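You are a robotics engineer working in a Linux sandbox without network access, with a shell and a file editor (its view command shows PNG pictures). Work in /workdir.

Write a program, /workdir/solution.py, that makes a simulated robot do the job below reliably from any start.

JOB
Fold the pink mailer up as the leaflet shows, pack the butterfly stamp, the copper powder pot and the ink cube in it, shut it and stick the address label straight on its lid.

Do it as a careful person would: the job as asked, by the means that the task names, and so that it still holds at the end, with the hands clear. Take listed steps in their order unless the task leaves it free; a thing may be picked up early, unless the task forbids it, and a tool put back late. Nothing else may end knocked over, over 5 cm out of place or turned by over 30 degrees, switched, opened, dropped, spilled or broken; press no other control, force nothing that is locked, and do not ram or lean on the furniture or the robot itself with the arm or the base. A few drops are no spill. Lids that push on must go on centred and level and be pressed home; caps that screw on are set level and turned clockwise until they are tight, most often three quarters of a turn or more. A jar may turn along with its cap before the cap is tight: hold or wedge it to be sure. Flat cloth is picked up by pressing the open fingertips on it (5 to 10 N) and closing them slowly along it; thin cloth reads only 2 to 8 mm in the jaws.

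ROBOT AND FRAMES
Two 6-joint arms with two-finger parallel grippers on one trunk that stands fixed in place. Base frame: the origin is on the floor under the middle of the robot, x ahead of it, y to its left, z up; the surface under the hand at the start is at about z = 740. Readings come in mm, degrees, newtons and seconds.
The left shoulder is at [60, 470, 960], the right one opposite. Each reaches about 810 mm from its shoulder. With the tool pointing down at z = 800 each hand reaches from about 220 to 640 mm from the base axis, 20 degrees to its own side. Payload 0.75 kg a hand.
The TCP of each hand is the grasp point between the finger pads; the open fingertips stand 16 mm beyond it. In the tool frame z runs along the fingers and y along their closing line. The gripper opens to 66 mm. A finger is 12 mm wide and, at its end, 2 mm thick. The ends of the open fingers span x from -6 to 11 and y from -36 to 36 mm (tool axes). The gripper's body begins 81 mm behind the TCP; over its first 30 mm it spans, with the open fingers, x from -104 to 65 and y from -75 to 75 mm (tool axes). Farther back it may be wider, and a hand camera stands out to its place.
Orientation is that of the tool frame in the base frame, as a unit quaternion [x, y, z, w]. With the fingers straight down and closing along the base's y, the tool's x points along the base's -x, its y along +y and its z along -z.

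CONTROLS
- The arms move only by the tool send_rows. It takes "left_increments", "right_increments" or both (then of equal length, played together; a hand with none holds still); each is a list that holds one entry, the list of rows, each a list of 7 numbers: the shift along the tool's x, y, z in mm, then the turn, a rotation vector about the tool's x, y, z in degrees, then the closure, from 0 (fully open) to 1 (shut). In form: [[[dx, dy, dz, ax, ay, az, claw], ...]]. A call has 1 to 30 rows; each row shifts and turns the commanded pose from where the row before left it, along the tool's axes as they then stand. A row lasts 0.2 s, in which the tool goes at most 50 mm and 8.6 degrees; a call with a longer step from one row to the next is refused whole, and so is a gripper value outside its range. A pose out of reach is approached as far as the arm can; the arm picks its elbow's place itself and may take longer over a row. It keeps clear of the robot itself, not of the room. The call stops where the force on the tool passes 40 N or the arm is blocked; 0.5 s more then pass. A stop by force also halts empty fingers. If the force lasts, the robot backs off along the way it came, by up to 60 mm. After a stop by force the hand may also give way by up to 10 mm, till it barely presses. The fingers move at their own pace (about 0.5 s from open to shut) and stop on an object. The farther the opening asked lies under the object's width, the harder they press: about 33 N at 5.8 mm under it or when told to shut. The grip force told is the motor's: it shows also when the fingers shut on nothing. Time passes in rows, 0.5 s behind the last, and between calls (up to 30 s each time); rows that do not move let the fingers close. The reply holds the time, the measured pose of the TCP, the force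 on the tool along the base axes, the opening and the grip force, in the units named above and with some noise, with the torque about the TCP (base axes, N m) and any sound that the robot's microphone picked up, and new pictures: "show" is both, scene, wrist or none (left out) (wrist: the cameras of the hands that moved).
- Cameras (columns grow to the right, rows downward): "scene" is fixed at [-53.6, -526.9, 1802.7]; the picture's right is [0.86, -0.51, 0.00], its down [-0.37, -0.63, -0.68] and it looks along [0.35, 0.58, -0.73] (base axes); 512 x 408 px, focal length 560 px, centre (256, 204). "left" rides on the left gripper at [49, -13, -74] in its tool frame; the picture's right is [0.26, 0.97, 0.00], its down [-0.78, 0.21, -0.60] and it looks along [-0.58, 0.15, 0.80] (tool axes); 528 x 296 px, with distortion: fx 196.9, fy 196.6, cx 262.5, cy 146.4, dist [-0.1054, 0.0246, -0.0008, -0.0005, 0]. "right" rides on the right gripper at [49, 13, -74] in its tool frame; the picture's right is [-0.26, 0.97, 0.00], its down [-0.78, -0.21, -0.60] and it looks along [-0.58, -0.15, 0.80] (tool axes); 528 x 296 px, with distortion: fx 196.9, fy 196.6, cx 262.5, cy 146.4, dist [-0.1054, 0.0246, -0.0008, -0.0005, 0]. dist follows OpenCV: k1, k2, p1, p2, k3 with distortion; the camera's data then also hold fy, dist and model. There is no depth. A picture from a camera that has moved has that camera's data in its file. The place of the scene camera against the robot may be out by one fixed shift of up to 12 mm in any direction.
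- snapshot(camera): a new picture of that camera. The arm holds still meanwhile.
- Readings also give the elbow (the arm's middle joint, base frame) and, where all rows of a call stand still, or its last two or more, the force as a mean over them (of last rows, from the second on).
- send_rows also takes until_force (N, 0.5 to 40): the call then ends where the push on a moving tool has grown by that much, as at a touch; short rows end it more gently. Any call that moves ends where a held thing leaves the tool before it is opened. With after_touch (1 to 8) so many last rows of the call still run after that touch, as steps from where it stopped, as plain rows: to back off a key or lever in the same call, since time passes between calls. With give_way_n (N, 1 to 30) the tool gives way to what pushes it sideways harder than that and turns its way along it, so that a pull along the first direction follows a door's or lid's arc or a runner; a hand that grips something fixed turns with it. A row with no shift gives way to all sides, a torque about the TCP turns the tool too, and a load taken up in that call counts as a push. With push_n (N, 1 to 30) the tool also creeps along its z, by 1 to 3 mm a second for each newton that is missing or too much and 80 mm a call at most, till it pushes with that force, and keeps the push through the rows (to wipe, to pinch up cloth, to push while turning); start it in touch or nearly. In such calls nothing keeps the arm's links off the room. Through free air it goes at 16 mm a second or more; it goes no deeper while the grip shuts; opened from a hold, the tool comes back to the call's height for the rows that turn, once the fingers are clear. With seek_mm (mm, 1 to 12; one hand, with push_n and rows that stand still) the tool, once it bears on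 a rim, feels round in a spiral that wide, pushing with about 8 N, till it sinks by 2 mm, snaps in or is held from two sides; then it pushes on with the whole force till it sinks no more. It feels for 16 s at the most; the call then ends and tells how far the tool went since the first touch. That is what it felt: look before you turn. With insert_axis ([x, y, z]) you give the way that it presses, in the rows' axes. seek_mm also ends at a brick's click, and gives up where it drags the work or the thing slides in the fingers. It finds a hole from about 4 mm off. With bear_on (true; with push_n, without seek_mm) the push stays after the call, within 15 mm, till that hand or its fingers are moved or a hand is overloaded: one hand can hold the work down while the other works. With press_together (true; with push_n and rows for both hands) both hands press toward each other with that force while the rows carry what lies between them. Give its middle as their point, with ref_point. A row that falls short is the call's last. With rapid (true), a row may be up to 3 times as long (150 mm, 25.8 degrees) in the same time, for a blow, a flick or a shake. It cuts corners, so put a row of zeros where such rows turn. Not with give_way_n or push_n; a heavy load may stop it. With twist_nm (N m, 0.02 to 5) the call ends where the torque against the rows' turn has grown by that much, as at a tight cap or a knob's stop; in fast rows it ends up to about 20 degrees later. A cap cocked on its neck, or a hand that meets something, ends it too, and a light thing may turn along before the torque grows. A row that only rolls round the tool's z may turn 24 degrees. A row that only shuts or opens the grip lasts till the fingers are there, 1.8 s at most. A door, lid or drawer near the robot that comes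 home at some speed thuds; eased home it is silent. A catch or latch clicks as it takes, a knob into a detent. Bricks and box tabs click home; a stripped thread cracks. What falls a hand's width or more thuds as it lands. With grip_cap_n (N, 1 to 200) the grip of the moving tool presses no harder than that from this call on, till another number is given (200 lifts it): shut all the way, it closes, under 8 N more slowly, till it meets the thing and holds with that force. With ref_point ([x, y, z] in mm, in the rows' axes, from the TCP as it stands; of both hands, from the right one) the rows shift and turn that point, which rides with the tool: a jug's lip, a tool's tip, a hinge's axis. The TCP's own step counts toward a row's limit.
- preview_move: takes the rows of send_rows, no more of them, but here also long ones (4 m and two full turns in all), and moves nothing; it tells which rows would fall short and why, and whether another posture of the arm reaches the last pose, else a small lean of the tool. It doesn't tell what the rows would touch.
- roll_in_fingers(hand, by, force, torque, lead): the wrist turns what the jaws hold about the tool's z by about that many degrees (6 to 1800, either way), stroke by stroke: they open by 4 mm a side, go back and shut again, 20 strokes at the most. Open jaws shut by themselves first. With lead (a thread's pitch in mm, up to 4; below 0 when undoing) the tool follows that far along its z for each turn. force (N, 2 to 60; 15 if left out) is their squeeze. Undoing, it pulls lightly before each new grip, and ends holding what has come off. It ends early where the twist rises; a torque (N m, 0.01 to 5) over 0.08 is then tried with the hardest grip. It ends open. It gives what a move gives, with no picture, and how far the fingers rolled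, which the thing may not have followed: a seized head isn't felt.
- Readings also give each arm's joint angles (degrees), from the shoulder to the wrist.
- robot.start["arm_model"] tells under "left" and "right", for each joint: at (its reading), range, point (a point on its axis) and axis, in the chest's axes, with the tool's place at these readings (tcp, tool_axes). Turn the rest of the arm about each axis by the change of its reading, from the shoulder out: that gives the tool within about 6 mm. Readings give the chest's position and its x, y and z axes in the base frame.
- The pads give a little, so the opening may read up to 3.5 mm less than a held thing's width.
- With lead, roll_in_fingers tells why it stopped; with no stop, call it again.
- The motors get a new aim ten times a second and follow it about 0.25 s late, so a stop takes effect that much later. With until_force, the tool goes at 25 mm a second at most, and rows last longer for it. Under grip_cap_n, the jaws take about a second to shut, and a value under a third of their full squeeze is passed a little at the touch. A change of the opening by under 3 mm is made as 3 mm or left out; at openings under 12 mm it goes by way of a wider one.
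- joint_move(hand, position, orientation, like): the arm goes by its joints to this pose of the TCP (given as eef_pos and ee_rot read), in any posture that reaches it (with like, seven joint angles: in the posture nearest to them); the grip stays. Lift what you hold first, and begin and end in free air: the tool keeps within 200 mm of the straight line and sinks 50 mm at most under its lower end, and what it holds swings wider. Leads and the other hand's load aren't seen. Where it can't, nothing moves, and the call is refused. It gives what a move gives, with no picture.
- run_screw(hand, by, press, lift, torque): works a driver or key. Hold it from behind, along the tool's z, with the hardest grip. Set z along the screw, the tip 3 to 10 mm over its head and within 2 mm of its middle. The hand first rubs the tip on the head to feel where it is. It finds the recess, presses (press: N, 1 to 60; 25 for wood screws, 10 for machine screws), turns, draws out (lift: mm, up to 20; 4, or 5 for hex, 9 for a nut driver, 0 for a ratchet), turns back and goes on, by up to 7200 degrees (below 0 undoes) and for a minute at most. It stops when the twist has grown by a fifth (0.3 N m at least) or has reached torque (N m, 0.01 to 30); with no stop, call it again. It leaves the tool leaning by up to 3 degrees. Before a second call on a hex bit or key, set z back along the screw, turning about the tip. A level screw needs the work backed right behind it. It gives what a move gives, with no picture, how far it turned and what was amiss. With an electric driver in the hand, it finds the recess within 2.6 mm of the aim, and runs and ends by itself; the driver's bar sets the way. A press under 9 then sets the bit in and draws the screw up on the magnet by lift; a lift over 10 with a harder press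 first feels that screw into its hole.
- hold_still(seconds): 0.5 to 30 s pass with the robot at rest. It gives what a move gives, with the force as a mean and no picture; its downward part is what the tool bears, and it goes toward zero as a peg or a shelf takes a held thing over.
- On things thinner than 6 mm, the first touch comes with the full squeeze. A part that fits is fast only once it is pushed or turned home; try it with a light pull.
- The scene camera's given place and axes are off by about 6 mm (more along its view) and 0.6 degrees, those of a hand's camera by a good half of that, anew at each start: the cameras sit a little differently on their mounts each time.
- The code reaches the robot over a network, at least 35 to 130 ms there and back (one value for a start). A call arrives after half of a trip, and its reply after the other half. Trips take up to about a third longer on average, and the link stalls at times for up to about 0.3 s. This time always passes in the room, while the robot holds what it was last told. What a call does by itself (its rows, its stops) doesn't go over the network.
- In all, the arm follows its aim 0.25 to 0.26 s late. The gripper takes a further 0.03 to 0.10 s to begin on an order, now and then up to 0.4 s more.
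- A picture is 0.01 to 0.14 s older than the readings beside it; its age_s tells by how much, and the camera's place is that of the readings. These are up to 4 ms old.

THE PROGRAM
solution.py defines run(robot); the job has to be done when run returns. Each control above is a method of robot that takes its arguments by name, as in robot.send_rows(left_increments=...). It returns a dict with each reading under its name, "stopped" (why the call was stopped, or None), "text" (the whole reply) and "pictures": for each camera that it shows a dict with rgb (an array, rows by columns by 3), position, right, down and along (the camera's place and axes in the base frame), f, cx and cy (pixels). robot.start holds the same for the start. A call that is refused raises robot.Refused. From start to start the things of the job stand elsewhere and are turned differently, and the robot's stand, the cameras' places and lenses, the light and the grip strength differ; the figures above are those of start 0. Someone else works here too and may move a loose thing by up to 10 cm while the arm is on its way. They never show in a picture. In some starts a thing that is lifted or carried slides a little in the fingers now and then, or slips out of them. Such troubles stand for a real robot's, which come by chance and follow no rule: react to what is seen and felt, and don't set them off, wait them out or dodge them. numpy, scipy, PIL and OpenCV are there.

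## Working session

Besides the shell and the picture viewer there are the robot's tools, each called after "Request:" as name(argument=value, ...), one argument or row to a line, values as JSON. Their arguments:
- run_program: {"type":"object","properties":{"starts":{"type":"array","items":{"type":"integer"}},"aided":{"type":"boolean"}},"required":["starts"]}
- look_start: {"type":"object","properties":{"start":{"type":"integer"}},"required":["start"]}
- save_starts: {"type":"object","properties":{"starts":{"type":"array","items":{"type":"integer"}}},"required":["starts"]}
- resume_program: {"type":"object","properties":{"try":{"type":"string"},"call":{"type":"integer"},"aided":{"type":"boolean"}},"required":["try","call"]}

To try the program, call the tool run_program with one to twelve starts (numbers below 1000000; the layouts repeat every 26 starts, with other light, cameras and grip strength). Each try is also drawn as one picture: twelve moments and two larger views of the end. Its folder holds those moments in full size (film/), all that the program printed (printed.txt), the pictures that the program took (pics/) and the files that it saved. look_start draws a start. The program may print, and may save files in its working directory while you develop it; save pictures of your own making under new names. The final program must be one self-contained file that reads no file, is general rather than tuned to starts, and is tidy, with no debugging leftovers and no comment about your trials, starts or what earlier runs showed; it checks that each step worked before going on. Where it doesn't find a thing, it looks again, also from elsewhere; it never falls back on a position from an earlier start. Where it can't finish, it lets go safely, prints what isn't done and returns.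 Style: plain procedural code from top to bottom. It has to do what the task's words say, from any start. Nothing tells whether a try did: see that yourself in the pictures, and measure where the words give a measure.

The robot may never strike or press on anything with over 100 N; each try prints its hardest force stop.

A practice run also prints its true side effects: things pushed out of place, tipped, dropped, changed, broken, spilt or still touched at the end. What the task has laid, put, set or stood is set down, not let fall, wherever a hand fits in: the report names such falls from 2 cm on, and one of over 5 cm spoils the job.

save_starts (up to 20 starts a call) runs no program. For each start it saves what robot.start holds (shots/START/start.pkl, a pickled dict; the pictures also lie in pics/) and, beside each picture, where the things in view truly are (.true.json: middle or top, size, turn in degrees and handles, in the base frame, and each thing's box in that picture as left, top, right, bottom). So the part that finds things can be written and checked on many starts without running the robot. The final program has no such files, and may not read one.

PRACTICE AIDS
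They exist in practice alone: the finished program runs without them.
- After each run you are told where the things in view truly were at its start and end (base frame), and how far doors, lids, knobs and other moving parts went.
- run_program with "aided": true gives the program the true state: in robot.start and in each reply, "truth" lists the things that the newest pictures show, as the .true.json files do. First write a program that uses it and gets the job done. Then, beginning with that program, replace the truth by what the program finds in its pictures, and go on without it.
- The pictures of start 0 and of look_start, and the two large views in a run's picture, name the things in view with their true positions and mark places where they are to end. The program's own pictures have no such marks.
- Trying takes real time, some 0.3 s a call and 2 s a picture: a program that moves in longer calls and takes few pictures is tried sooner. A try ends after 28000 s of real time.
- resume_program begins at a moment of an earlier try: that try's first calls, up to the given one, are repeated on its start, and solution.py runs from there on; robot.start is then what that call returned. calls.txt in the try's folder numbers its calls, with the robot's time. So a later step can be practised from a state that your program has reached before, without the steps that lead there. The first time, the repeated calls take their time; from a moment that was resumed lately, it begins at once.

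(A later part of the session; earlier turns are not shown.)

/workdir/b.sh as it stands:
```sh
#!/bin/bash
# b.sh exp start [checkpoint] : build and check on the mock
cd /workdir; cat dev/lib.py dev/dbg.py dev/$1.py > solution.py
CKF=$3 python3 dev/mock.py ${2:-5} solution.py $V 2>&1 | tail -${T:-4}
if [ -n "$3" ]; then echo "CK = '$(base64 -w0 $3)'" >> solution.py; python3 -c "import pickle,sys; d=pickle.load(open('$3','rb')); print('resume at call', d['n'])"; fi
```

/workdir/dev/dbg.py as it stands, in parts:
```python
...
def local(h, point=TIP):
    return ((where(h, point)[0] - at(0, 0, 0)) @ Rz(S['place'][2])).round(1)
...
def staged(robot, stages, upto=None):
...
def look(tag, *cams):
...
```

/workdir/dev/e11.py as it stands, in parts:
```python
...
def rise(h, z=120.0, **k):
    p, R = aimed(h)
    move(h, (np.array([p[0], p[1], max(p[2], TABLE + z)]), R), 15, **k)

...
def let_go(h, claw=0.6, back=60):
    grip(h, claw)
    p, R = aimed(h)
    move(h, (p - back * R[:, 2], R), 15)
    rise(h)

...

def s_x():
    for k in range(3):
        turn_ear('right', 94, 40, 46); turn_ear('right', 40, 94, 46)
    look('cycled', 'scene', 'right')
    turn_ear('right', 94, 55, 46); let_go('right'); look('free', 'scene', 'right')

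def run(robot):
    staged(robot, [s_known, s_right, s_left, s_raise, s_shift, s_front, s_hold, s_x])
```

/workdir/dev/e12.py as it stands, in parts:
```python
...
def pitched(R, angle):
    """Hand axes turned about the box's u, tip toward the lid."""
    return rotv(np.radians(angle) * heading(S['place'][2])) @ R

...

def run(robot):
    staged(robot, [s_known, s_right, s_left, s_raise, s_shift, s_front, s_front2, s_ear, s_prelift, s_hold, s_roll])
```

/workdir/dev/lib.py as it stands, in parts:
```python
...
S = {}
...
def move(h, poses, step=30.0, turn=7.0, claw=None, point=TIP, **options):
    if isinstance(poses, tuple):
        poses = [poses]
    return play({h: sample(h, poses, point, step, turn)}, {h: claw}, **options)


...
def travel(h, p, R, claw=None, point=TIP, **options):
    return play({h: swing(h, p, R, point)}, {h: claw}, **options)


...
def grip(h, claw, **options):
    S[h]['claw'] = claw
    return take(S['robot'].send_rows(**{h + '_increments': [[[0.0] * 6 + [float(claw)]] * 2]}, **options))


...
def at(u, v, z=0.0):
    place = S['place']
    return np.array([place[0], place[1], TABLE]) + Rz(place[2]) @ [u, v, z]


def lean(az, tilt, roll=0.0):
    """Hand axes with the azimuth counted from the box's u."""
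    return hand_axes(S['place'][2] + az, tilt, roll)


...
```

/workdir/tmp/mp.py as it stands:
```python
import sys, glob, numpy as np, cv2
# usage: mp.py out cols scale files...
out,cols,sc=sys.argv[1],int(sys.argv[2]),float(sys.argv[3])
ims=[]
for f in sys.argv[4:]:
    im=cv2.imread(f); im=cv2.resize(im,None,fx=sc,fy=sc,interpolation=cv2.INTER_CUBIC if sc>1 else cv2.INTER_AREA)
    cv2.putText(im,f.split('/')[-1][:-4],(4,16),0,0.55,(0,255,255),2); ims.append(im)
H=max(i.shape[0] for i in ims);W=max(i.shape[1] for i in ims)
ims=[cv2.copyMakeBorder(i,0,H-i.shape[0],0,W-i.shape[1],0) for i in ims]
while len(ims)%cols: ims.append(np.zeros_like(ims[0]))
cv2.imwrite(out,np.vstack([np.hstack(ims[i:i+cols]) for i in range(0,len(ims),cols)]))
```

Request:
resume_program(
  try="032_start5",
  call=174,
  aided=true,
)

```text
start 5: the program ran to its end; ended at 390 s after 36 calls; force stops 0; side effects: kit box left back ear is still touched; kit box right side is still touched; kit box right inner is still touched; picture: runs/033_start5/film.png
truly, at the start (base frame, mm): pink mailer middle [389.0, 17.0, 741.0], turned -90.0 degrees; butterfly stamp middle [602.0, 315.0, 752.0], turned -46.0 degrees; pink mailer inside top [393.0, 17.0, 743.0], turned -90.0 degrees; copper powder pot middle [434.0, 269.0, 758.0], turned 44.0 degrees; ink cube middle [339.0, 267.0, 750.0], turned 86.0 degrees; address label middle [443.0, -284.0, 815.0], turned -119.0 degrees; pink mailer left inner wall middle [388.0, 190.0, 741.0], turned to 0.0 degrees (shut 90.0, open 0.0); pink mailer left wall top middle [388.0, 161.0, 741.0], turned to -0.0 degrees (shut 90.0, open 0.0); pink mailer left outer wall middle [388.0, 132.0, 741.0], turned to -0.0 degrees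 (shut 90.0, open 0.0); pink mailer left back ear middle [465.0, 124.0, 741.0], turned to 0.0 degrees (shut 90.0, open 0.0); pink mailer left front ear middle [312.0, 123.0, 741.0], turned to -0.0 degrees (shut 90.0, open 0.0); pink mailer front wall middle [311.0, 16.0, 741.0], turned to 0.0 degrees (shut 90.0, open 0.0); pink mailer right front ear middle [313.0, -91.0, 741.0], turned to -0.0 degrees (shut 90.0, open 0.0); pink mailer left lid wing middle [543.0, 114.0, 741.0], turned to 0.0 degrees (shut 90.0, open 0.0); pink mailer right outer wall middle [390.0, -98.0, 741.0], turned to -0.0 degrees (shut 90.0, open 0.0); pink mailer right wall top middle [390.0, -128.0, 741.0], turned to -0.0 degrees (shut 90.0, open 0.0)
truly, at the end (base frame, mm): pink mailer middle [349.0, -7.0, 741.0], turned -75.0 degrees; butterfly stamp middle [602.0, 315.0, 752.0], turned -46.0 degrees; pink mailer inside top [352.0, -5.0, 743.0], turned -75.0 degrees; copper powder pot middle [439.0, 278.0, 758.0], turned 45.0 degrees; ink cube middle [339.0, 267.0, 750.0], turned 86.0 degrees; address label middle [443.0, -284.0, 815.0], turned -119.0 degrees; pink mailer right wall top middle [371.0, -88.0, 797.0], turned to 53.3 degrees (shut 90.0, open 0.0); pink mailer left back ear middle [354.0, 82.0, 766.0], turned to 91.6 degrees (shut 90.0, open 0.0); pink mailer right inner wall middle [370.0, -85.0, 773.0], turned to 123.5 degrees (shut 90.0, open 0.0); pink mailer right outer wall middle [372.0, -91.0, 768.0], turned to 90.6 degrees (shut 90.0, open 0.0); pink mailer right front ear middle [337.0, -98.0, 771.0], turned to 90.0 degrees (shut 90.0, open 0.0); pink mailer right back ear middle [398.0, -81.0, 766.0], turned to 90.1 degrees (shut 90.0, open 0.0); pink mailer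 left outer wall middle [318.0, 104.0, 742.0], turned to 1.0 degrees (shut 90.0, open 0.0); pink mailer left inner wall middle [310.0, 134.0, 769.0], turned to 83.4 degrees (shut 90.0, open 0.0); pink mailer left wall top middle [310.0, 133.0, 743.0], turned to 9.7 degrees (shut 90.0, open 0.0); pink mailer left lid wing middle [371.0, 99.0, 845.0], turned to 0.0 degrees (shut 90.0, open 0.0)
truly, parts that move: pink mailer left inner wall turns from 90 (shut) to 0 (open) degrees: 0 at the start, 0 to 83.5 on the way, 83.4 at the end; pink mailer left wall top turns from 90 (shut) to 0 (open) degrees: -0 at the start, -0 to 9.7 on the way, 9.7 at the end; pink mailer left outer wall turns from 90 (shut) to 0 (open) degrees: -0 at the start, -0 to 1.1 on the way, 1 at the end; pink mailer left back ear turns from 90 (shut) to 0 (open) degrees: 0 at the start, 0 to 92.2 on the way, 91.6 at the end; pink mailer left front ear turns from 90 (shut) to 0 (open) degrees: -0 at the start, -33.1 to -0 on the way, -33.1 at the end; pink mailer front wall turns from 90 (shut) to 0 (open) degrees: 0 at the start, 0 to 84.3 on the way, 75.9 at the end; pink mailer right front ear turns from 90 (shut) to 0 (open) degrees: -0 at the start, -33.1 to 147.8 on the way, 90 at the end; pink mailer left lid wing turns from 90 (shut) to 0 (open) degrees: 0 at the start, 0 to 0 on the way, 0 at the end
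 width 2.0 None
[361s] taken [353.0, -10.0, 742.0] y-74.0 t0 Lbe=90 Rin=83 Lin=83 B=35 Rtop=10 Ltop=10 Rout=34
[366s] held [351.0, -11.0, 742.0] y-74.0 t1 Lbe=90 Lin=83 Ltop=10 Rin=83 B=93 Rtop=10
== s_hold done, call 190
[378s]  raised [89.6 -9.9 44.7] [351.0, -10.0, 743.0] y-73.0 t1 Lbe=90 Rin=79 Rtop=5 Rfe=89 Lout=1 Rout=88 Lin=83 Rbe=89 Ltop=10
[380s]  curl [ 86.1 -12.7  45.2] [349.0, -7.0, 743.0] y-75.0 t1 Lbe=92 Rtop=10 Rin=95 Rfe=89 Rout=89 Lout=1 Rbe=93 Lin=83 Ltop=10
[382s]  curl [ 84.9 -11.9  40.7] [348.0, -7.0, 742.0] y-75.0 t0 Lbe=92 Rtop=13 Rin=112 Rout=90 Rfe=90 Lout=1 Rbe=93 Lin=83 Ltop=10
[384s]  curl [ 84.5 -12.1  35.4] [347.0, -7.0, 742.0] y-76.0 t0 Rtop=17 Lbe=92 Rin=128 Rout=90 Rfe=90 Rbe=93 Lout=1 Lin=83 Ltop=10
[386s]  curl [ 84.6 -10.7  33.9] [348.0, -7.0, 742.0] y-75.0 t0 Rtop=35 Lbe=92 Rin=124 Rout=90 Rfe=90 Rbe=93 Lout=1 Lin=83 Ltop=10
[388s]  curl [ 84.4 -10.   33.2] [348.0, -7.0, 742.0] y-75.0 t0 Rtop=44 Lbe=92 Rin=124 Rout=90 Rfe=90 Rbe=92 Lout=1 Lin=83 Ltop=10
 width 9.0 0
right_gripper_force: 27.8
right_joint angles: [57.9, 31.9, 0.0, 104.0, -34.0, 29.5, 68.5]
right_elbow: [171.2, -293.2, 1183.1]
right joints allow a turn about the tool's z of: [100.0, -240.0]
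chest position: [-0.1, -0.1, 959.9]
chest axes: [[1.0, 0.0, 0.0003], [0.0, 1.0, 0.0], [-0.0003, 0.0, 1.0]]
[390s] rolled [349.0, -7.0, 741.0] y-75.0 t0 Rtop=53 Lbe=92 Rin=124 Rout=91 Rfe=90 Rbe=90 Lout=1 Lin=83 Ltop=10
== s_roll done, call 210
```

```bash
cd /workdir && P=runs/033_start5/pics; python3 tmp/mp.py tmp/m.png 3 1 $(ls $P/*right.png | tail -8) $(ls $P/*scene.png | tail -1)
```

```text
(no output)
```

View /workdir/tmp/m.png

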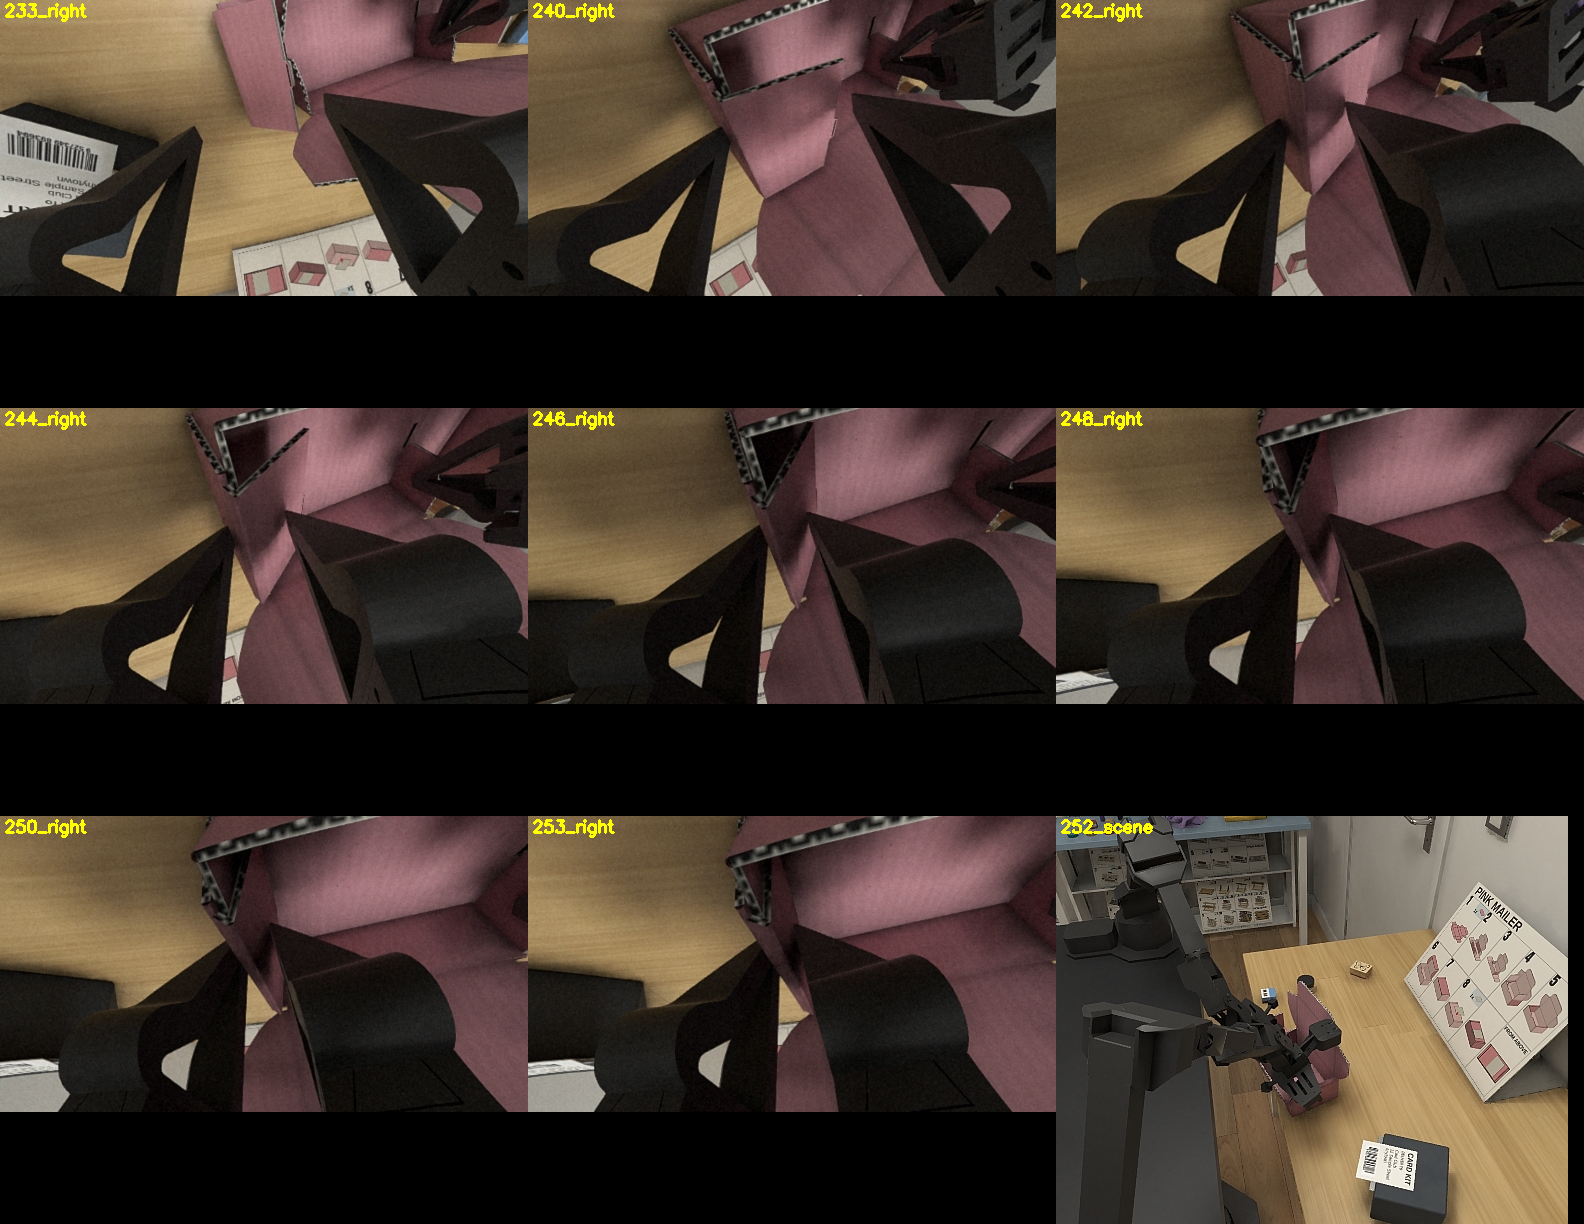

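```bash
cd /workdir
python3 - <<'E'
s=open('dev/e12.py').read()
s=s[:s.index('def run(robot)')]
s+='''
def s_x():
    h, s, v = 'right', 1, -12
    def axes(tilt, pitch=24):
        return pitched(lean(180, tilt, 90), pitch)
    def show(tag):
        print(tag, local(h), S[h]['width'], S['reply']['right_wrist_force'], [x for x in S['reply']['text'].split('\\n') if 'sound' in x or 'hear' in x]); look('   ', 'scene', 'left', h)
    move(h, (at(83, v, 18), axes(0)), 3, learn=False); show('push')
    move(h, (at(82, v, 18), axes(-8)), 3, 2, learn=False); show('tilt -8')
    move(h, (at(81, v, 18), axes(-16)), 3, 2, learn=False); show('tilt -16')
    move(h, (at(82, v, 18), axes(0)), 3, 2, learn=False); show('tilt 0')
    grip(h, 1, grip_cap_n=12); show('cap')
    move(h, (at(82, v, 8), axes(0)), 3, learn=False); show('push')
    move(h, (at(82, v, 0), axes(0)), 3, learn=False); show('push')

def run(robot):
    staged(robot, [s_known, s_right, s_left, s_raise, s_shift, s_front, s_front2, s_ear, s_prelift, s_hold, s_roll, s_x])
'''
open('dev/e11.py','w').write(s)
E
T=30 ./b.sh e11 5 runs/033_start5/ck_s_roll.pkl
```

```text
CLOSE 1 right {'lid': 0, 'tuck': -1, 'right front ear': -5, 'right inner': -5, 'right wing': 1} ['move', 's_x']
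CLOSE 2 right {'other': 3, 'lid': -1, 'tuck': -1, 'right front ear': -10, 'right inner': -6, 'right wing': 1} ['move', 's_x']
CLOSE 3 right {'other': -9, 'lid': -2, 'tuck': -2, 'right front ear': -10} ['move', 's_x']
CLOSE 4 right {'other': -11, 'lid': -2, 'tuck': -4, 'right front ear': 0, 'right inner': -3} ['move', 's_x']
CLOSE 5 right {'lid': 3, 'tuck': 0, 'right front ear': 2, 'right inner': -3} ['grip', 's_x']
CLOSE 6 right {'lid': 0, 'tuck': 2, 'right front ear': -8, 'right inner': -11, 'right wing': 0} ['move', 's_x']
CLOSE 7 right {'lid': -2, 'tuck': 1, 'right front ear': -5, 'right inner': -9, 'right wing': -2} ['move', 's_x']
calls 7 pics 21 t 400
resume at call 210
```

Request:
resume_program(
  try="033_start5",
  call=210,
  aided=true,
)

```text
start 5: the program crashed; ended at 395 s after 9 calls; force stops 1, the hardest at 40 N; side effects: kit box left back ear is still touched; kit box right side is still touched; kit box right inner is still touched; picture: runs/034_start5/film.png
truly, at the start (base frame, mm): pink mailer middle [389.0, 17.0, 741.0], turned -90.0 degrees; butterfly stamp middle [602.0, 315.0, 752.0], turned -46.0 degrees; pink mailer inside top [393.0, 17.0, 743.0], turned -90.0 degrees; copper powder pot middle [434.0, 269.0, 758.0], turned 44.0 degrees; ink cube middle [339.0, 267.0, 750.0], turned 86.0 degrees; address label middle [443.0, -284.0, 815.0], turned -119.0 degrees; pink mailer left inner wall middle [388.0, 190.0, 741.0], turned to 0.0 degrees (shut 90.0, open 0.0); pink mailer left wall top middle [388.0, 161.0, 741.0], turned to -0.0 degrees (shut 90.0, open 0.0); pink mailer left outer wall middle [388.0, 132.0, 741.0], turned to -0.0 degrees (shut 90.0, open 0.0); pink mailer left back ear middle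 [465.0, 124.0, 741.0], turned to 0.0 degrees (shut 90.0, open 0.0); pink mailer left front ear middle [312.0, 123.0, 741.0], turned to -0.0 degrees (shut 90.0, open 0.0); pink mailer front wall middle [311.0, 16.0, 741.0], turned to 0.0 degrees (shut 90.0, open 0.0); pink mailer right front ear middle [313.0, -91.0, 741.0], turned to -0.0 degrees (shut 90.0, open 0.0); pink mailer left lid wing middle [543.0, 114.0, 741.0], turned to 0.0 degrees (shut 90.0, open 0.0); pink mailer right outer wall middle [390.0, -98.0, 741.0], turned to -0.0 degrees (shut 90.0, open 0.0); pink mailer right wall top middle [390.0, -128.0, 741.0], turned to -0.0 degrees (shut 90.0, open 0.0)
truly, at the end (base frame, mm): pink mailer middle [354.0, -5.0, 743.0], turned -74.0 degrees; butterfly stamp middle [602.0, 315.0, 752.0], turned -46.0 degrees; pink mailer inside top [358.0, -4.0, 744.0], turned -74.0 degrees; copper powder pot middle [439.0, 278.0, 758.0], turned 45.0 degrees; ink cube middle [339.0, 267.0, 750.0], turned 86.0 degrees; address label middle [443.0, -284.0, 815.0], turned -119.0 degrees; pink mailer left back ear middle [358.0, 86.0, 766.0], turned to 88.3 degrees (shut 90.0, open 0.0); pink mailer right wall top middle [377.0, -86.0, 798.0], turned to 57.4 degrees (shut 90.0, open 0.0); pink mailer right inner wall middle [377.0, -83.0, 774.0], turned to 121.9 degrees (shut 90.0, open 0.0); pink mailer right outer wall middle [378.0, -89.0, 770.0], turned to 90.5 degrees (shut 90.0, open 0.0); pink mailer right front ear middle [344.0, -95.0, 773.0], turned to 90.0 degrees (shut 90.0, open 0.0); pink mailer right back ear middle [405.0, -78.0, 768.0], turned to 89.9 degrees (shut 90.0, open 0.0); pink mailer left outer wall middle [322.0, 106.0, 742.0], turned to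 1.1 degrees (shut 90.0, open 0.0); pink mailer left inner wall middle [314.0, 136.0, 769.0], turned to 83.4 degrees (shut 90.0, open 0.0); pink mailer left wall top middle [314.0, 134.0, 743.0], turned to 9.7 degrees (shut 90.0, open 0.0); pink mailer left lid wing middle [375.0, 103.0, 845.0], turned to 0.0 degrees (shut 90.0, open 0.0)
truly, parts that move: pink mailer left inner wall turns from 90 (shut) to 0 (open) degrees: 0 at the start, 0 to 83.5 on the way, 83.4 at the end; pink mailer left wall top turns from 90 (shut) to 0 (open) degrees: -0 at the start, -0 to 9.7 on the way, 9.7 at the end; pink mailer left outer wall turns from 90 (shut) to 0 (open) degrees: -0 at the start, -0 to 1.1 on the way, 1.1 at the end; pink mailer left back ear turns from 90 (shut) to 0 (open) degrees: 0 at the start, 0 to 92.2 on the way, 88.3 at the end; pink mailer left front ear turns from 90 (shut) to 0 (open) degrees: -0 at the start, -33.1 to -0 on the way, -33.1 at the end; pink mailer front wall turns from 90 (shut) to 0 (open) degrees: 0 at the start, 0 to 75.9 on the way, 75.9 at the end; pink mailer right front ear turns from 90 (shut) to 0 (open) degrees: -0 at the start, -0 to 90.4 on the way, 90 at the end; pink mailer left lid wing turns from 90 (shut) to 0 (open) degrees: 0 at the start, 0 to 0 on the way, 0 at the end
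push [79.6 -8.3 31.7] 8.6 [-10.0, -11.4, 23.5] []
[391s]     [349.0, -6.0, 742.0] y-75.0 t0 Rtop=55 Lbe=92 Rin=123 Rout=90 Rfe=90 Rbe=90 Lout=1 Lin=83 Rwing=-2 Ltop=10
tilt -8 [80.6 -8.1 31. ] 9.0 [-6.6, -13.2, 20.6] []
[393s]     [349.0, -6.0, 741.0] y-75.0 t0 Lbe=92 Rtop=58 Rin=122 Rout=90 Rfe=90 Rbe=90 Lout=1 Lin=83 Ltop=10
STOP stopped in row 6 (right hand): the force on the tool passed its limit at 40 N (the readings are from after the stop) (hand on the other arm); the commanded pose is now the measured one
Traceback (most recent call last):
  File "solution.py", line 878, in run
    staged(robot, [s_known, s_right, s_left, s_raise, s_shift, s_front, s_front2, s_ear, s_prelift, s_hold, s_roll, s_x])
    ~~~~~~^^^^^^^^^^^^^^^^^^^^^^^^^^^^^^^^^^^^^^^^^^^^^^^^^^^^^^^^^^^^^^^^^^^^^^^^^^^^^^^^^^^^^^^^^^^^^^^^^^^^^^^^^^^^^^^
  File "solution.py", line 612, in staged
    f()
    ~^^
  File "solution.py", line 871, in s_x
    move(h, (at(81, v, 18), axes(-16)), 3, 2, learn=False); show('tilt -16')
    ~~~~^^^^^^^^^^^^^^^^^^^^^^^^^^^^^^^^^^^^^^^^^^^^^^^^^^
  File "solution.py", line 235, in move
    return play({h: sample(h, poses, point, step, turn)}, {h: claw}, **options)
  File "solution.py", line 217, in play
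    raise Failed(reply['stopped'])
<run_path>.Failed: stopped in row 6 (right hand): the force on the tool passed its limit at 40 N (the readings are from after the stop) (hand on the other arm); the commanded pose is now the measured one
```

```bash
cd /workdir && python3 - <<'E'
s=open('dev/e11.py').read()
a=s.index("    move(h, (at(83, v, 18), axes(0)), 3"); b=s.index("def run(robot)")
s=s[:a]+'''    let_go('left'); travel('left', at(-40, 0, 150), lean(0, 35, -90)); show('left off')
    grip(h, 1, grip_cap_n=10); show('cap')
    move(h, (at(83, v, 12), axes(0)), 3, learn=False); show('push')
    move(h, (at(84, v, 2), axes(0)), 3, learn=False); show('push')
    grip(h, 0.7, grip_cap_n=200); show('open')

'''+s[b:]
open('dev/e11.py','w').write(s)
E
T=30 ./b.sh e11 5 runs/033_start5/ck_s_roll.pkl
```

```text
CLOSE 1 left {'platform': 3} ['grip', 'let_go', 's_x']
CLOSE 2 left {'platform': -18} ['move', 'let_go', 's_x']
CLOSE 3 left {'platform': -4} ['move', 'rise', 'let_go', 's_x']
CLOSE 6 right {'lid': 0, 'tuck': -1, 'right front ear': -2, 'right inner': -3, 'right wing': 3} ['grip', 's_x']
CLOSE 7 right {'lid': -1, 'tuck': -1, 'right front ear': -7, 'right inner': -7, 'right wing': 0} ['move', 's_x']
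CLOSE 8 right {'lid': 0, 'tuck': 1, 'right front ear': -9, 'right inner': -11, 'right wing': 0} ['move', 's_x']
CLOSE 9 right {'lid': 2, 'right front ear': 1, 'right inner': -17, 'right wing': 1} ['grip', 's_x']
calls 9 pics 15 t 408
resume at call 210
```

Request:
resume_program(
  try="033_start5",
  call=210,
  aided=true,
)

```text
start 5: the program ran to its end; ended at 410 s after 24 calls; force stops 0; side effects: kit box right side is still touched; kit box right inner is still touched; picture: runs/035_start5/film.png
truly, at the start (base frame, mm): pink mailer middle [389.0, 17.0, 741.0], turned -90.0 degrees; butterfly stamp middle [602.0, 315.0, 752.0], turned -46.0 degrees; pink mailer inside top [393.0, 17.0, 743.0], turned -90.0 degrees; copper powder pot middle [434.0, 269.0, 758.0], turned 44.0 degrees; ink cube middle [339.0, 267.0, 750.0], turned 86.0 degrees; address label middle [443.0, -284.0, 815.0], turned -119.0 degrees; pink mailer left inner wall middle [388.0, 190.0, 741.0], turned to 0.0 degrees (shut 90.0, open 0.0); pink mailer left wall top middle [388.0, 161.0, 741.0], turned to -0.0 degrees (shut 90.0, open 0.0); pink mailer left outer wall middle [388.0, 132.0, 741.0], turned to -0.0 degrees (shut 90.0, open 0.0); pink mailer left back ear middle [465.0, 124.0, 741.0], turned to 0.0 degrees (shut 90.0, open 0.0); pink mailer left front ear middle [312.0, 123.0, 741.0], turned to -0.0 degrees (shut 90.0, open 0.0); pink mailer front wall middle [311.0, 16.0, 741.0], turned to 0.0 degrees (shut 90.0, open 0.0); pink mailer right front ear middle [313.0, -91.0, 741.0], turned to -0.0 degrees (shut 90.0, open 0.0); pink mailer left lid wing middle [543.0, 114.0, 741.0], turned to 0.0 degrees (shut 90.0, open 0.0); pink mailer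 right outer wall middle [390.0, -98.0, 741.0], turned to -0.0 degrees (shut 90.0, open 0.0); pink mailer right wall top middle [390.0, -128.0, 741.0], turned to -0.0 degrees (shut 90.0, open 0.0)
truly, at the end (base frame, mm): pink mailer middle [350.0, -9.0, 742.0], turned -73.0 degrees; butterfly stamp middle [602.0, 315.0, 752.0], turned -46.0 degrees; pink mailer inside top [353.0, -8.0, 743.0], turned -73.0 degrees; copper powder pot middle [439.0, 278.0, 758.0], turned 45.0 degrees; ink cube middle [339.0, 267.0, 750.0], turned 86.0 degrees; address label middle [443.0, -284.0, 815.0], turned -119.0 degrees; pink mailer right inner wall middle [373.0, -83.0, 774.0], turned to 117.6 degrees (shut 90.0, open 0.0); pink mailer right outer wall middle [376.0, -94.0, 768.0], turned to 90.0 degrees (shut 90.0, open 0.0); pink mailer right front ear middle [343.0, -101.0, 770.0], turned to 89.5 degrees (shut 90.0, open 0.0); pink mailer right wall top middle [375.0, -91.0, 797.0], turned to 48.7 degrees (shut 90.0, open 0.0); pink mailer front wall middle [296.0, -26.0, 768.0], turned to 80.0 degrees (shut 90.0, open 0.0); pink mailer lid middle [420.0, 13.0, 842.0], turned to -1.1 degrees (shut 90.0, open 0.0); pink mailer left lid wing middle [391.0, 104.0, 843.0], turned to 0.0 degrees (shut 90.0, open 0.0); pink mailer back wall middle [404.0, 8.0, 768.0], turned to 78.4 degrees (shut 90.0, open 0.0); pink mailer tuck flap middle [435.0, 18.0, 913.0], turned to -0.1 degrees (shut 90.0, open 0.0); pink mailer right lid wing middle [449.0, -79.0, 843.0], turned to -1.4 degrees (shut 90.0, open 0.0)
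truly, parts that move: pink mailer left inner wall turns from 90 (shut) to 0 (open) degrees: 0 at the start, 0 to 83.4 on the way, 83.4 at the end; pink mailer left wall top turns from 90 (shut) to 0 (open) degrees: -0 at the start, -0 to 9.7 on the way, 9.7 at the end; pink mailer left outer wall turns from 90 (shut) to 0 (open) degrees: -0 at the start, -0 to 1 on the way, 1 at the end; pink mailer left back ear turns from 90 (shut) to 0 (open) degrees: 0 at the start, 0 to 91.6 on the way, 91.6 at the end; pink mailer left front ear turns from 90 (shut) to 0 (open) degrees: -0 at the start, -0 to -0 on the way, -0 at the end; pink mailer front wall turns from 90 (shut) to 0 (open) degrees: 0 at the start, 0 to 80 on the way, 80 at the end; pink mailer right front ear turns from 90 (shut) to 0 (open) degrees: -0 at the start, -0 to 90 on the way, 89.5 at the end; pink mailer left lid wing turns from 90 (shut) to 0 (open) degrees: 0 at the start, 0 to 0 on the way, 0 at the end
left off [79.6 -8.6 31.5] 8.2 [-4.2, -5.5, 15.4] []
[403s]     [348.0, -6.0, 741.0] y-74.0 t0 Rtop=59 Rin=121 Rout=90 Rfe=90 Rbe=90 lid=-2 Rwing=-2 F=80 B=91
cap [79.5 -8.3 31. ] 8.2 [-4.7, -5.8, 15.9] []
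[404s]     [348.0, -6.0, 741.0] y-74.0 t0 Rtop=59 Rin=121 Rout=90 Rfe=90 lid=-2 Rwing=-2 F=80 B=91
push [76.6 -5.6 30.8] 8.2 [-7.2, -10.0, 23.9] []
[406s]     [349.0, -3.0, 741.0] y-73.0 t0 Rtop=59 Rin=120 Rout=90 Rfe=90 lid=-1 Rwing=-2 F=80 B=91
push [78.2 -7.3 11.2] 9.0 [-0.3, 3.3, 11.3] []
[408s]     [348.0, -4.0, 742.0] y-73.0 t0 Rout=90 Rin=120 Rfe=90 Rtop=60 lid=-1 F=80 Rwing=-2 B=91
open [78.  -7.  11.2] 19.9 [1.5, 3.1, 0.2] []
[410s]     [350.0, -9.0, 742.0] y-73.0 t0 Rin=118 Rout=90 Rfe=90 Rtop=49 F=80 lid=-1 B=78 Rwing=-1
== s_x done, call 234
```

```bash
cd /workdir && python3 - <<'E'
s=open('dev/e11.py').read()
a=s.index("    let_go('left'); travel"); b=s.index("def run(robot)")
s=s[:a]+'''    let_go('left', back=20); R = lean(10, 30, -90); travel('left', at(-10, -80, 130), R, claw=1)
    grip(h, 1, grip_cap_n=8); move(h, (at(82, v, 28), axes(0)), 3, learn=False); show('cap')
    move('left', (at(0, -80, 42), R), 15); move('left', (at(0, -50, 42), R), 3, learn=False); show('front pushed')
    grip(h, 1, grip_cap_n=12)
    move(h, (at(83, v, 14), axes(0)), 3, learn=False); show('push')
    move(h, (at(84, v, 4), axes(0)), 3, learn=False); show('push')
    move('left', (at(0, -80, 60), R), 10)
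    grip(h, 0.6, grip_cap_n=200); show('open')
    rise(h); show('off')

'''+s[b:]
open('dev/e11.py','w').write(s)
E
T=30 ./b.sh e11 5 runs/033_start5/ck_s_roll.pkl
```

```text
CLOSE 1 left {'platform': 3} ['grip', 'let_go', 's_x']
CLOSE 2 left {'platform': -9} ['move', 'let_go', 's_x']
CLOSE 3 left {'platform': -9} ['move', 'rise', 'let_go', 's_x']
CLOSE 6 right {'lid': 0, 'tuck': -1, 'right front ear': -2, 'right inner': -3, 'right wing': 3} ['grip', 's_x']
CLOSE 7 right {'tuck': -3, 'right inner': -3} ['move', 's_x']
CLOSE 8 left {'other': 11} ['move', 's_x']
CLOSE 9 left {'other': 2, 'lid': -5, 'tuck': -4, 'left wing': -5} ['move', 's_x']
CLOSE 10 right {'other': 3, 'tuck': -3, 'right inner': 0} ['grip', 's_x']
CLOSE 11 right {'lid': 1, 'tuck': 0, 'right front ear': -9, 'right inner': -13, 'right wing': 1} ['move', 's_x']
CLOSE 12 right {'lid': 1, 'right front ear': -9, 'right inner': -13, 'right wing': 1} ['move', 's_x']
CLOSE 13 left {'lid': -2, 'tuck': -2, 'left wing': 0} ['move', 's_x']
CLOSE 14 right {'lid': 2, 'right inner': -16, 'right wing': 1} ['grip', 's_x']
CLOSE 15 right {'other': 3, 'lid': 0, 'tuck': -1, 'right inner': -13, 'right wing': 1} ['move', 'rise', 's_x']
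calls 15 pics 18 t 420
resume at call 210
```

Request:
resume_program(
  try="033_start5",
  call=210,
  aided=true,
)

```text
start 5: the program ran to its end; ended at 429 s after 33 calls; force stops 0; side effects: kit box right side is still touched; kit box right inner is still touched; kit box front is still touched; picture: runs/036_start5/film.png
truly, at the start (base frame, mm): pink mailer middle [389.0, 17.0, 741.0], turned -90.0 degrees; butterfly stamp middle [602.0, 315.0, 752.0], turned -46.0 degrees; pink mailer inside top [393.0, 17.0, 743.0], turned -90.0 degrees; copper powder pot middle [434.0, 269.0, 758.0], turned 44.0 degrees; ink cube middle [339.0, 267.0, 750.0], turned 86.0 degrees; address label middle [443.0, -284.0, 815.0], turned -119.0 degrees; pink mailer left inner wall middle [388.0, 190.0, 741.0], turned to 0.0 degrees (shut 90.0, open 0.0); pink mailer left wall top middle [388.0, 161.0, 741.0], turned to -0.0 degrees (shut 90.0, open 0.0); pink mailer left outer wall middle [388.0, 132.0, 741.0], turned to -0.0 degrees (shut 90.0, open 0.0); pink mailer left back ear middle [465.0, 124.0, 741.0], turned to 0.0 degrees (shut 90.0, open 0.0); pink mailer left front ear middle [312.0, 123.0, 741.0], turned to -0.0 degrees (shut 90.0, open 0.0); pink mailer front wall middle [311.0, 16.0, 741.0], turned to 0.0 degrees (shut 90.0, open 0.0); pink mailer right front ear middle [313.0, -91.0, 741.0], turned to -0.0 degrees (shut 90.0, open 0.0); pink mailer left lid wing middle [543.0, 114.0, 741.0], turned to 0.0 degrees (shut 90.0, open 0.0); pink mailer right outer wall middle [390.0, -98.0, 741.0], turned to -0.0 degrees (shut 90.0, open 0.0); pink mailer right wall top middle [390.0, -128.0, 741.0], turned to -0.0 degrees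 (shut 90.0, open 0.0)
truly, at the end (base frame, mm): pink mailer middle [342.0, -38.0, 793.0], turned -70.0 degrees; butterfly stamp middle [602.0, 315.0, 752.0], turned -46.0 degrees; copper powder pot middle [439.0, 278.0, 758.0], turned 45.0 degrees; address label middle [443.0, -284.0, 815.0], turned -119.0 degrees; pink mailer right front ear middle [342.0, -114.0, 852.0], turned to 89.4 degrees (shut 90.0, open 0.0); pink mailer right outer wall middle [375.0, -109.0, 842.0], turned to 89.7 degrees (shut 90.0, open 0.0); pink mailer right inner wall middle [371.0, -94.0, 845.0], turned to 116.7 degrees (shut 90.0, open 0.0); pink mailer front wall middle [294.0, -44.0, 831.0], turned to 79.8 degrees (shut 90.0, open 0.0); pink mailer right wall top middle [378.0, -97.0, 868.0], turned to 41.6 degrees (shut 90.0, open 0.0); pink mailer left front ear middle [249.0, 46.0, 802.0], turned to -33.0 degrees (shut 90.0, open 0.0); pink mailer back wall middle [400.0, -15.0, 803.0], turned to 77.3 degrees (shut 90.0, open 0.0); pink mailer right lid wing middle [459.0, -72.0, 894.0], turned to -1.4 degrees (shut 90.0, open 0.0); pink mailer left back ear middle [352.0, 57.0, 788.0], turned to 91.5 degrees (shut 90.0, open 0.0); pink mailer lid middle [427.0, 15.0, 867.0], turned to -0.6 degrees (shut 90.0, open 0.0); pink mailer left inner wall middle [299.0, 104.0, 778.0], turned to 83.3 degrees (shut 90.0, open 0.0); pink mailer left lid wing middle [397.0, 102.0, 841.0], turned to 0.0 degrees (shut 90.0, open 0.0)
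truly, parts that move: pink mailer left inner wall turns from 90 (shut) to 0 (open) degrees: 0 at the start, 0 to 83.4 on the way, 83.3 at the end; pink mailer left wall top turns from 90 (shut) to 0 (open) degrees: -0 at the start, -0 to 9.7 on the way, 9.7 at the end; pink mailer left outer wall turns from 90 (shut) to 0 (open) degrees: -0 at the start, -0 to 1 on the way, 0.7 at the end; pink mailer left back ear turns from 90 (shut) to 0 (open) degrees: 0 at the start, 0 to 91.6 on the way, 91.5 at the end; pink mailer left front ear turns from 90 (shut) to 0 (open) degrees: -0 at the start, -33.1 to -0 on the way, -33 at the end; pink mailer front wall turns from 90 (shut) to 0 (open) degrees: 0 at the start, 0 to 80.5 on the way, 79.8 at the end; pink mailer right front ear turns from 90 (shut) to 0 (open) degrees: -0 at the start, -0 to 90 on the way, 89.4 at the end; pink mailer left lid wing turns from 90 (shut) to 0 (open) degrees: 0 at the start, 0 to 0 on the way, 0 at the end
cap [79.6 -9.5 31.3] 8.2 [1.8, 1.1, -0.4] []
[406s]     [346.0, -7.0, 742.0] y-74.0 t0 Rtop=59 Rin=120 Rout=90 Rfe=90 Rbe=90 Rwing=-2 F=80 B=91 lid=-1 Lfe=-33
front pushed [85.  -7.8 31.4] 9.8 [4.9, -1.6, -2.5] []
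[412s]     [361.0, -10.0, 742.0] y-81.0 t0 Rtop=59 Rin=120 Rout=90 Rfe=90 F=80 Rwing=-2 B=91 Lfe=-33 lid=-1 Lbe=92
push [85.3 -5.6 24.8] 9.8 [2.4, -2.5, 16.7] []
[415s]     [362.0, -9.0, 741.0] y-80.0 t0 Rin=119 Rout=90 Rtop=60 Rfe=90 F=80 Rwing=-2 B=91 Lfe=-33 lid=-1 Lbe=92
push [85.4 -5.3 15.3] 9.8 [1.1, -3.1, 16.9] []
[417s]     [362.0, -9.0, 741.0] y-80.0 t0 Rin=119 Rout=90 Rfe=90 Rtop=60 F=80 Rwing=-2 B=91 Lfe=-33 lid=-1 Lbe=92 Lout=1
open [85.  -5.3 13.5] 26.9 [-1.1, -1.7, 0.4] []
[426s]     [357.0, -18.0, 742.0] y-74.0 t0 Rin=114 Rout=90 Rfe=89 Rtop=44 F=80 Lfe=-33 B=77 Rwing=-1 Lbe=92 Lin=83
off [ 94.3 -20.   90.1] 26.1 [4.7, 4.0, -21.3] []
[429s]     [342.0, -38.0, 793.0] y-70.0 t22 Rfe=89 Rout=90 Rin=117 F=80 Rtop=42 Lfe=-33 B=77 Rwing=-1 Lout=1 Lbe=92 Lin=83
== s_x done, call 243
```

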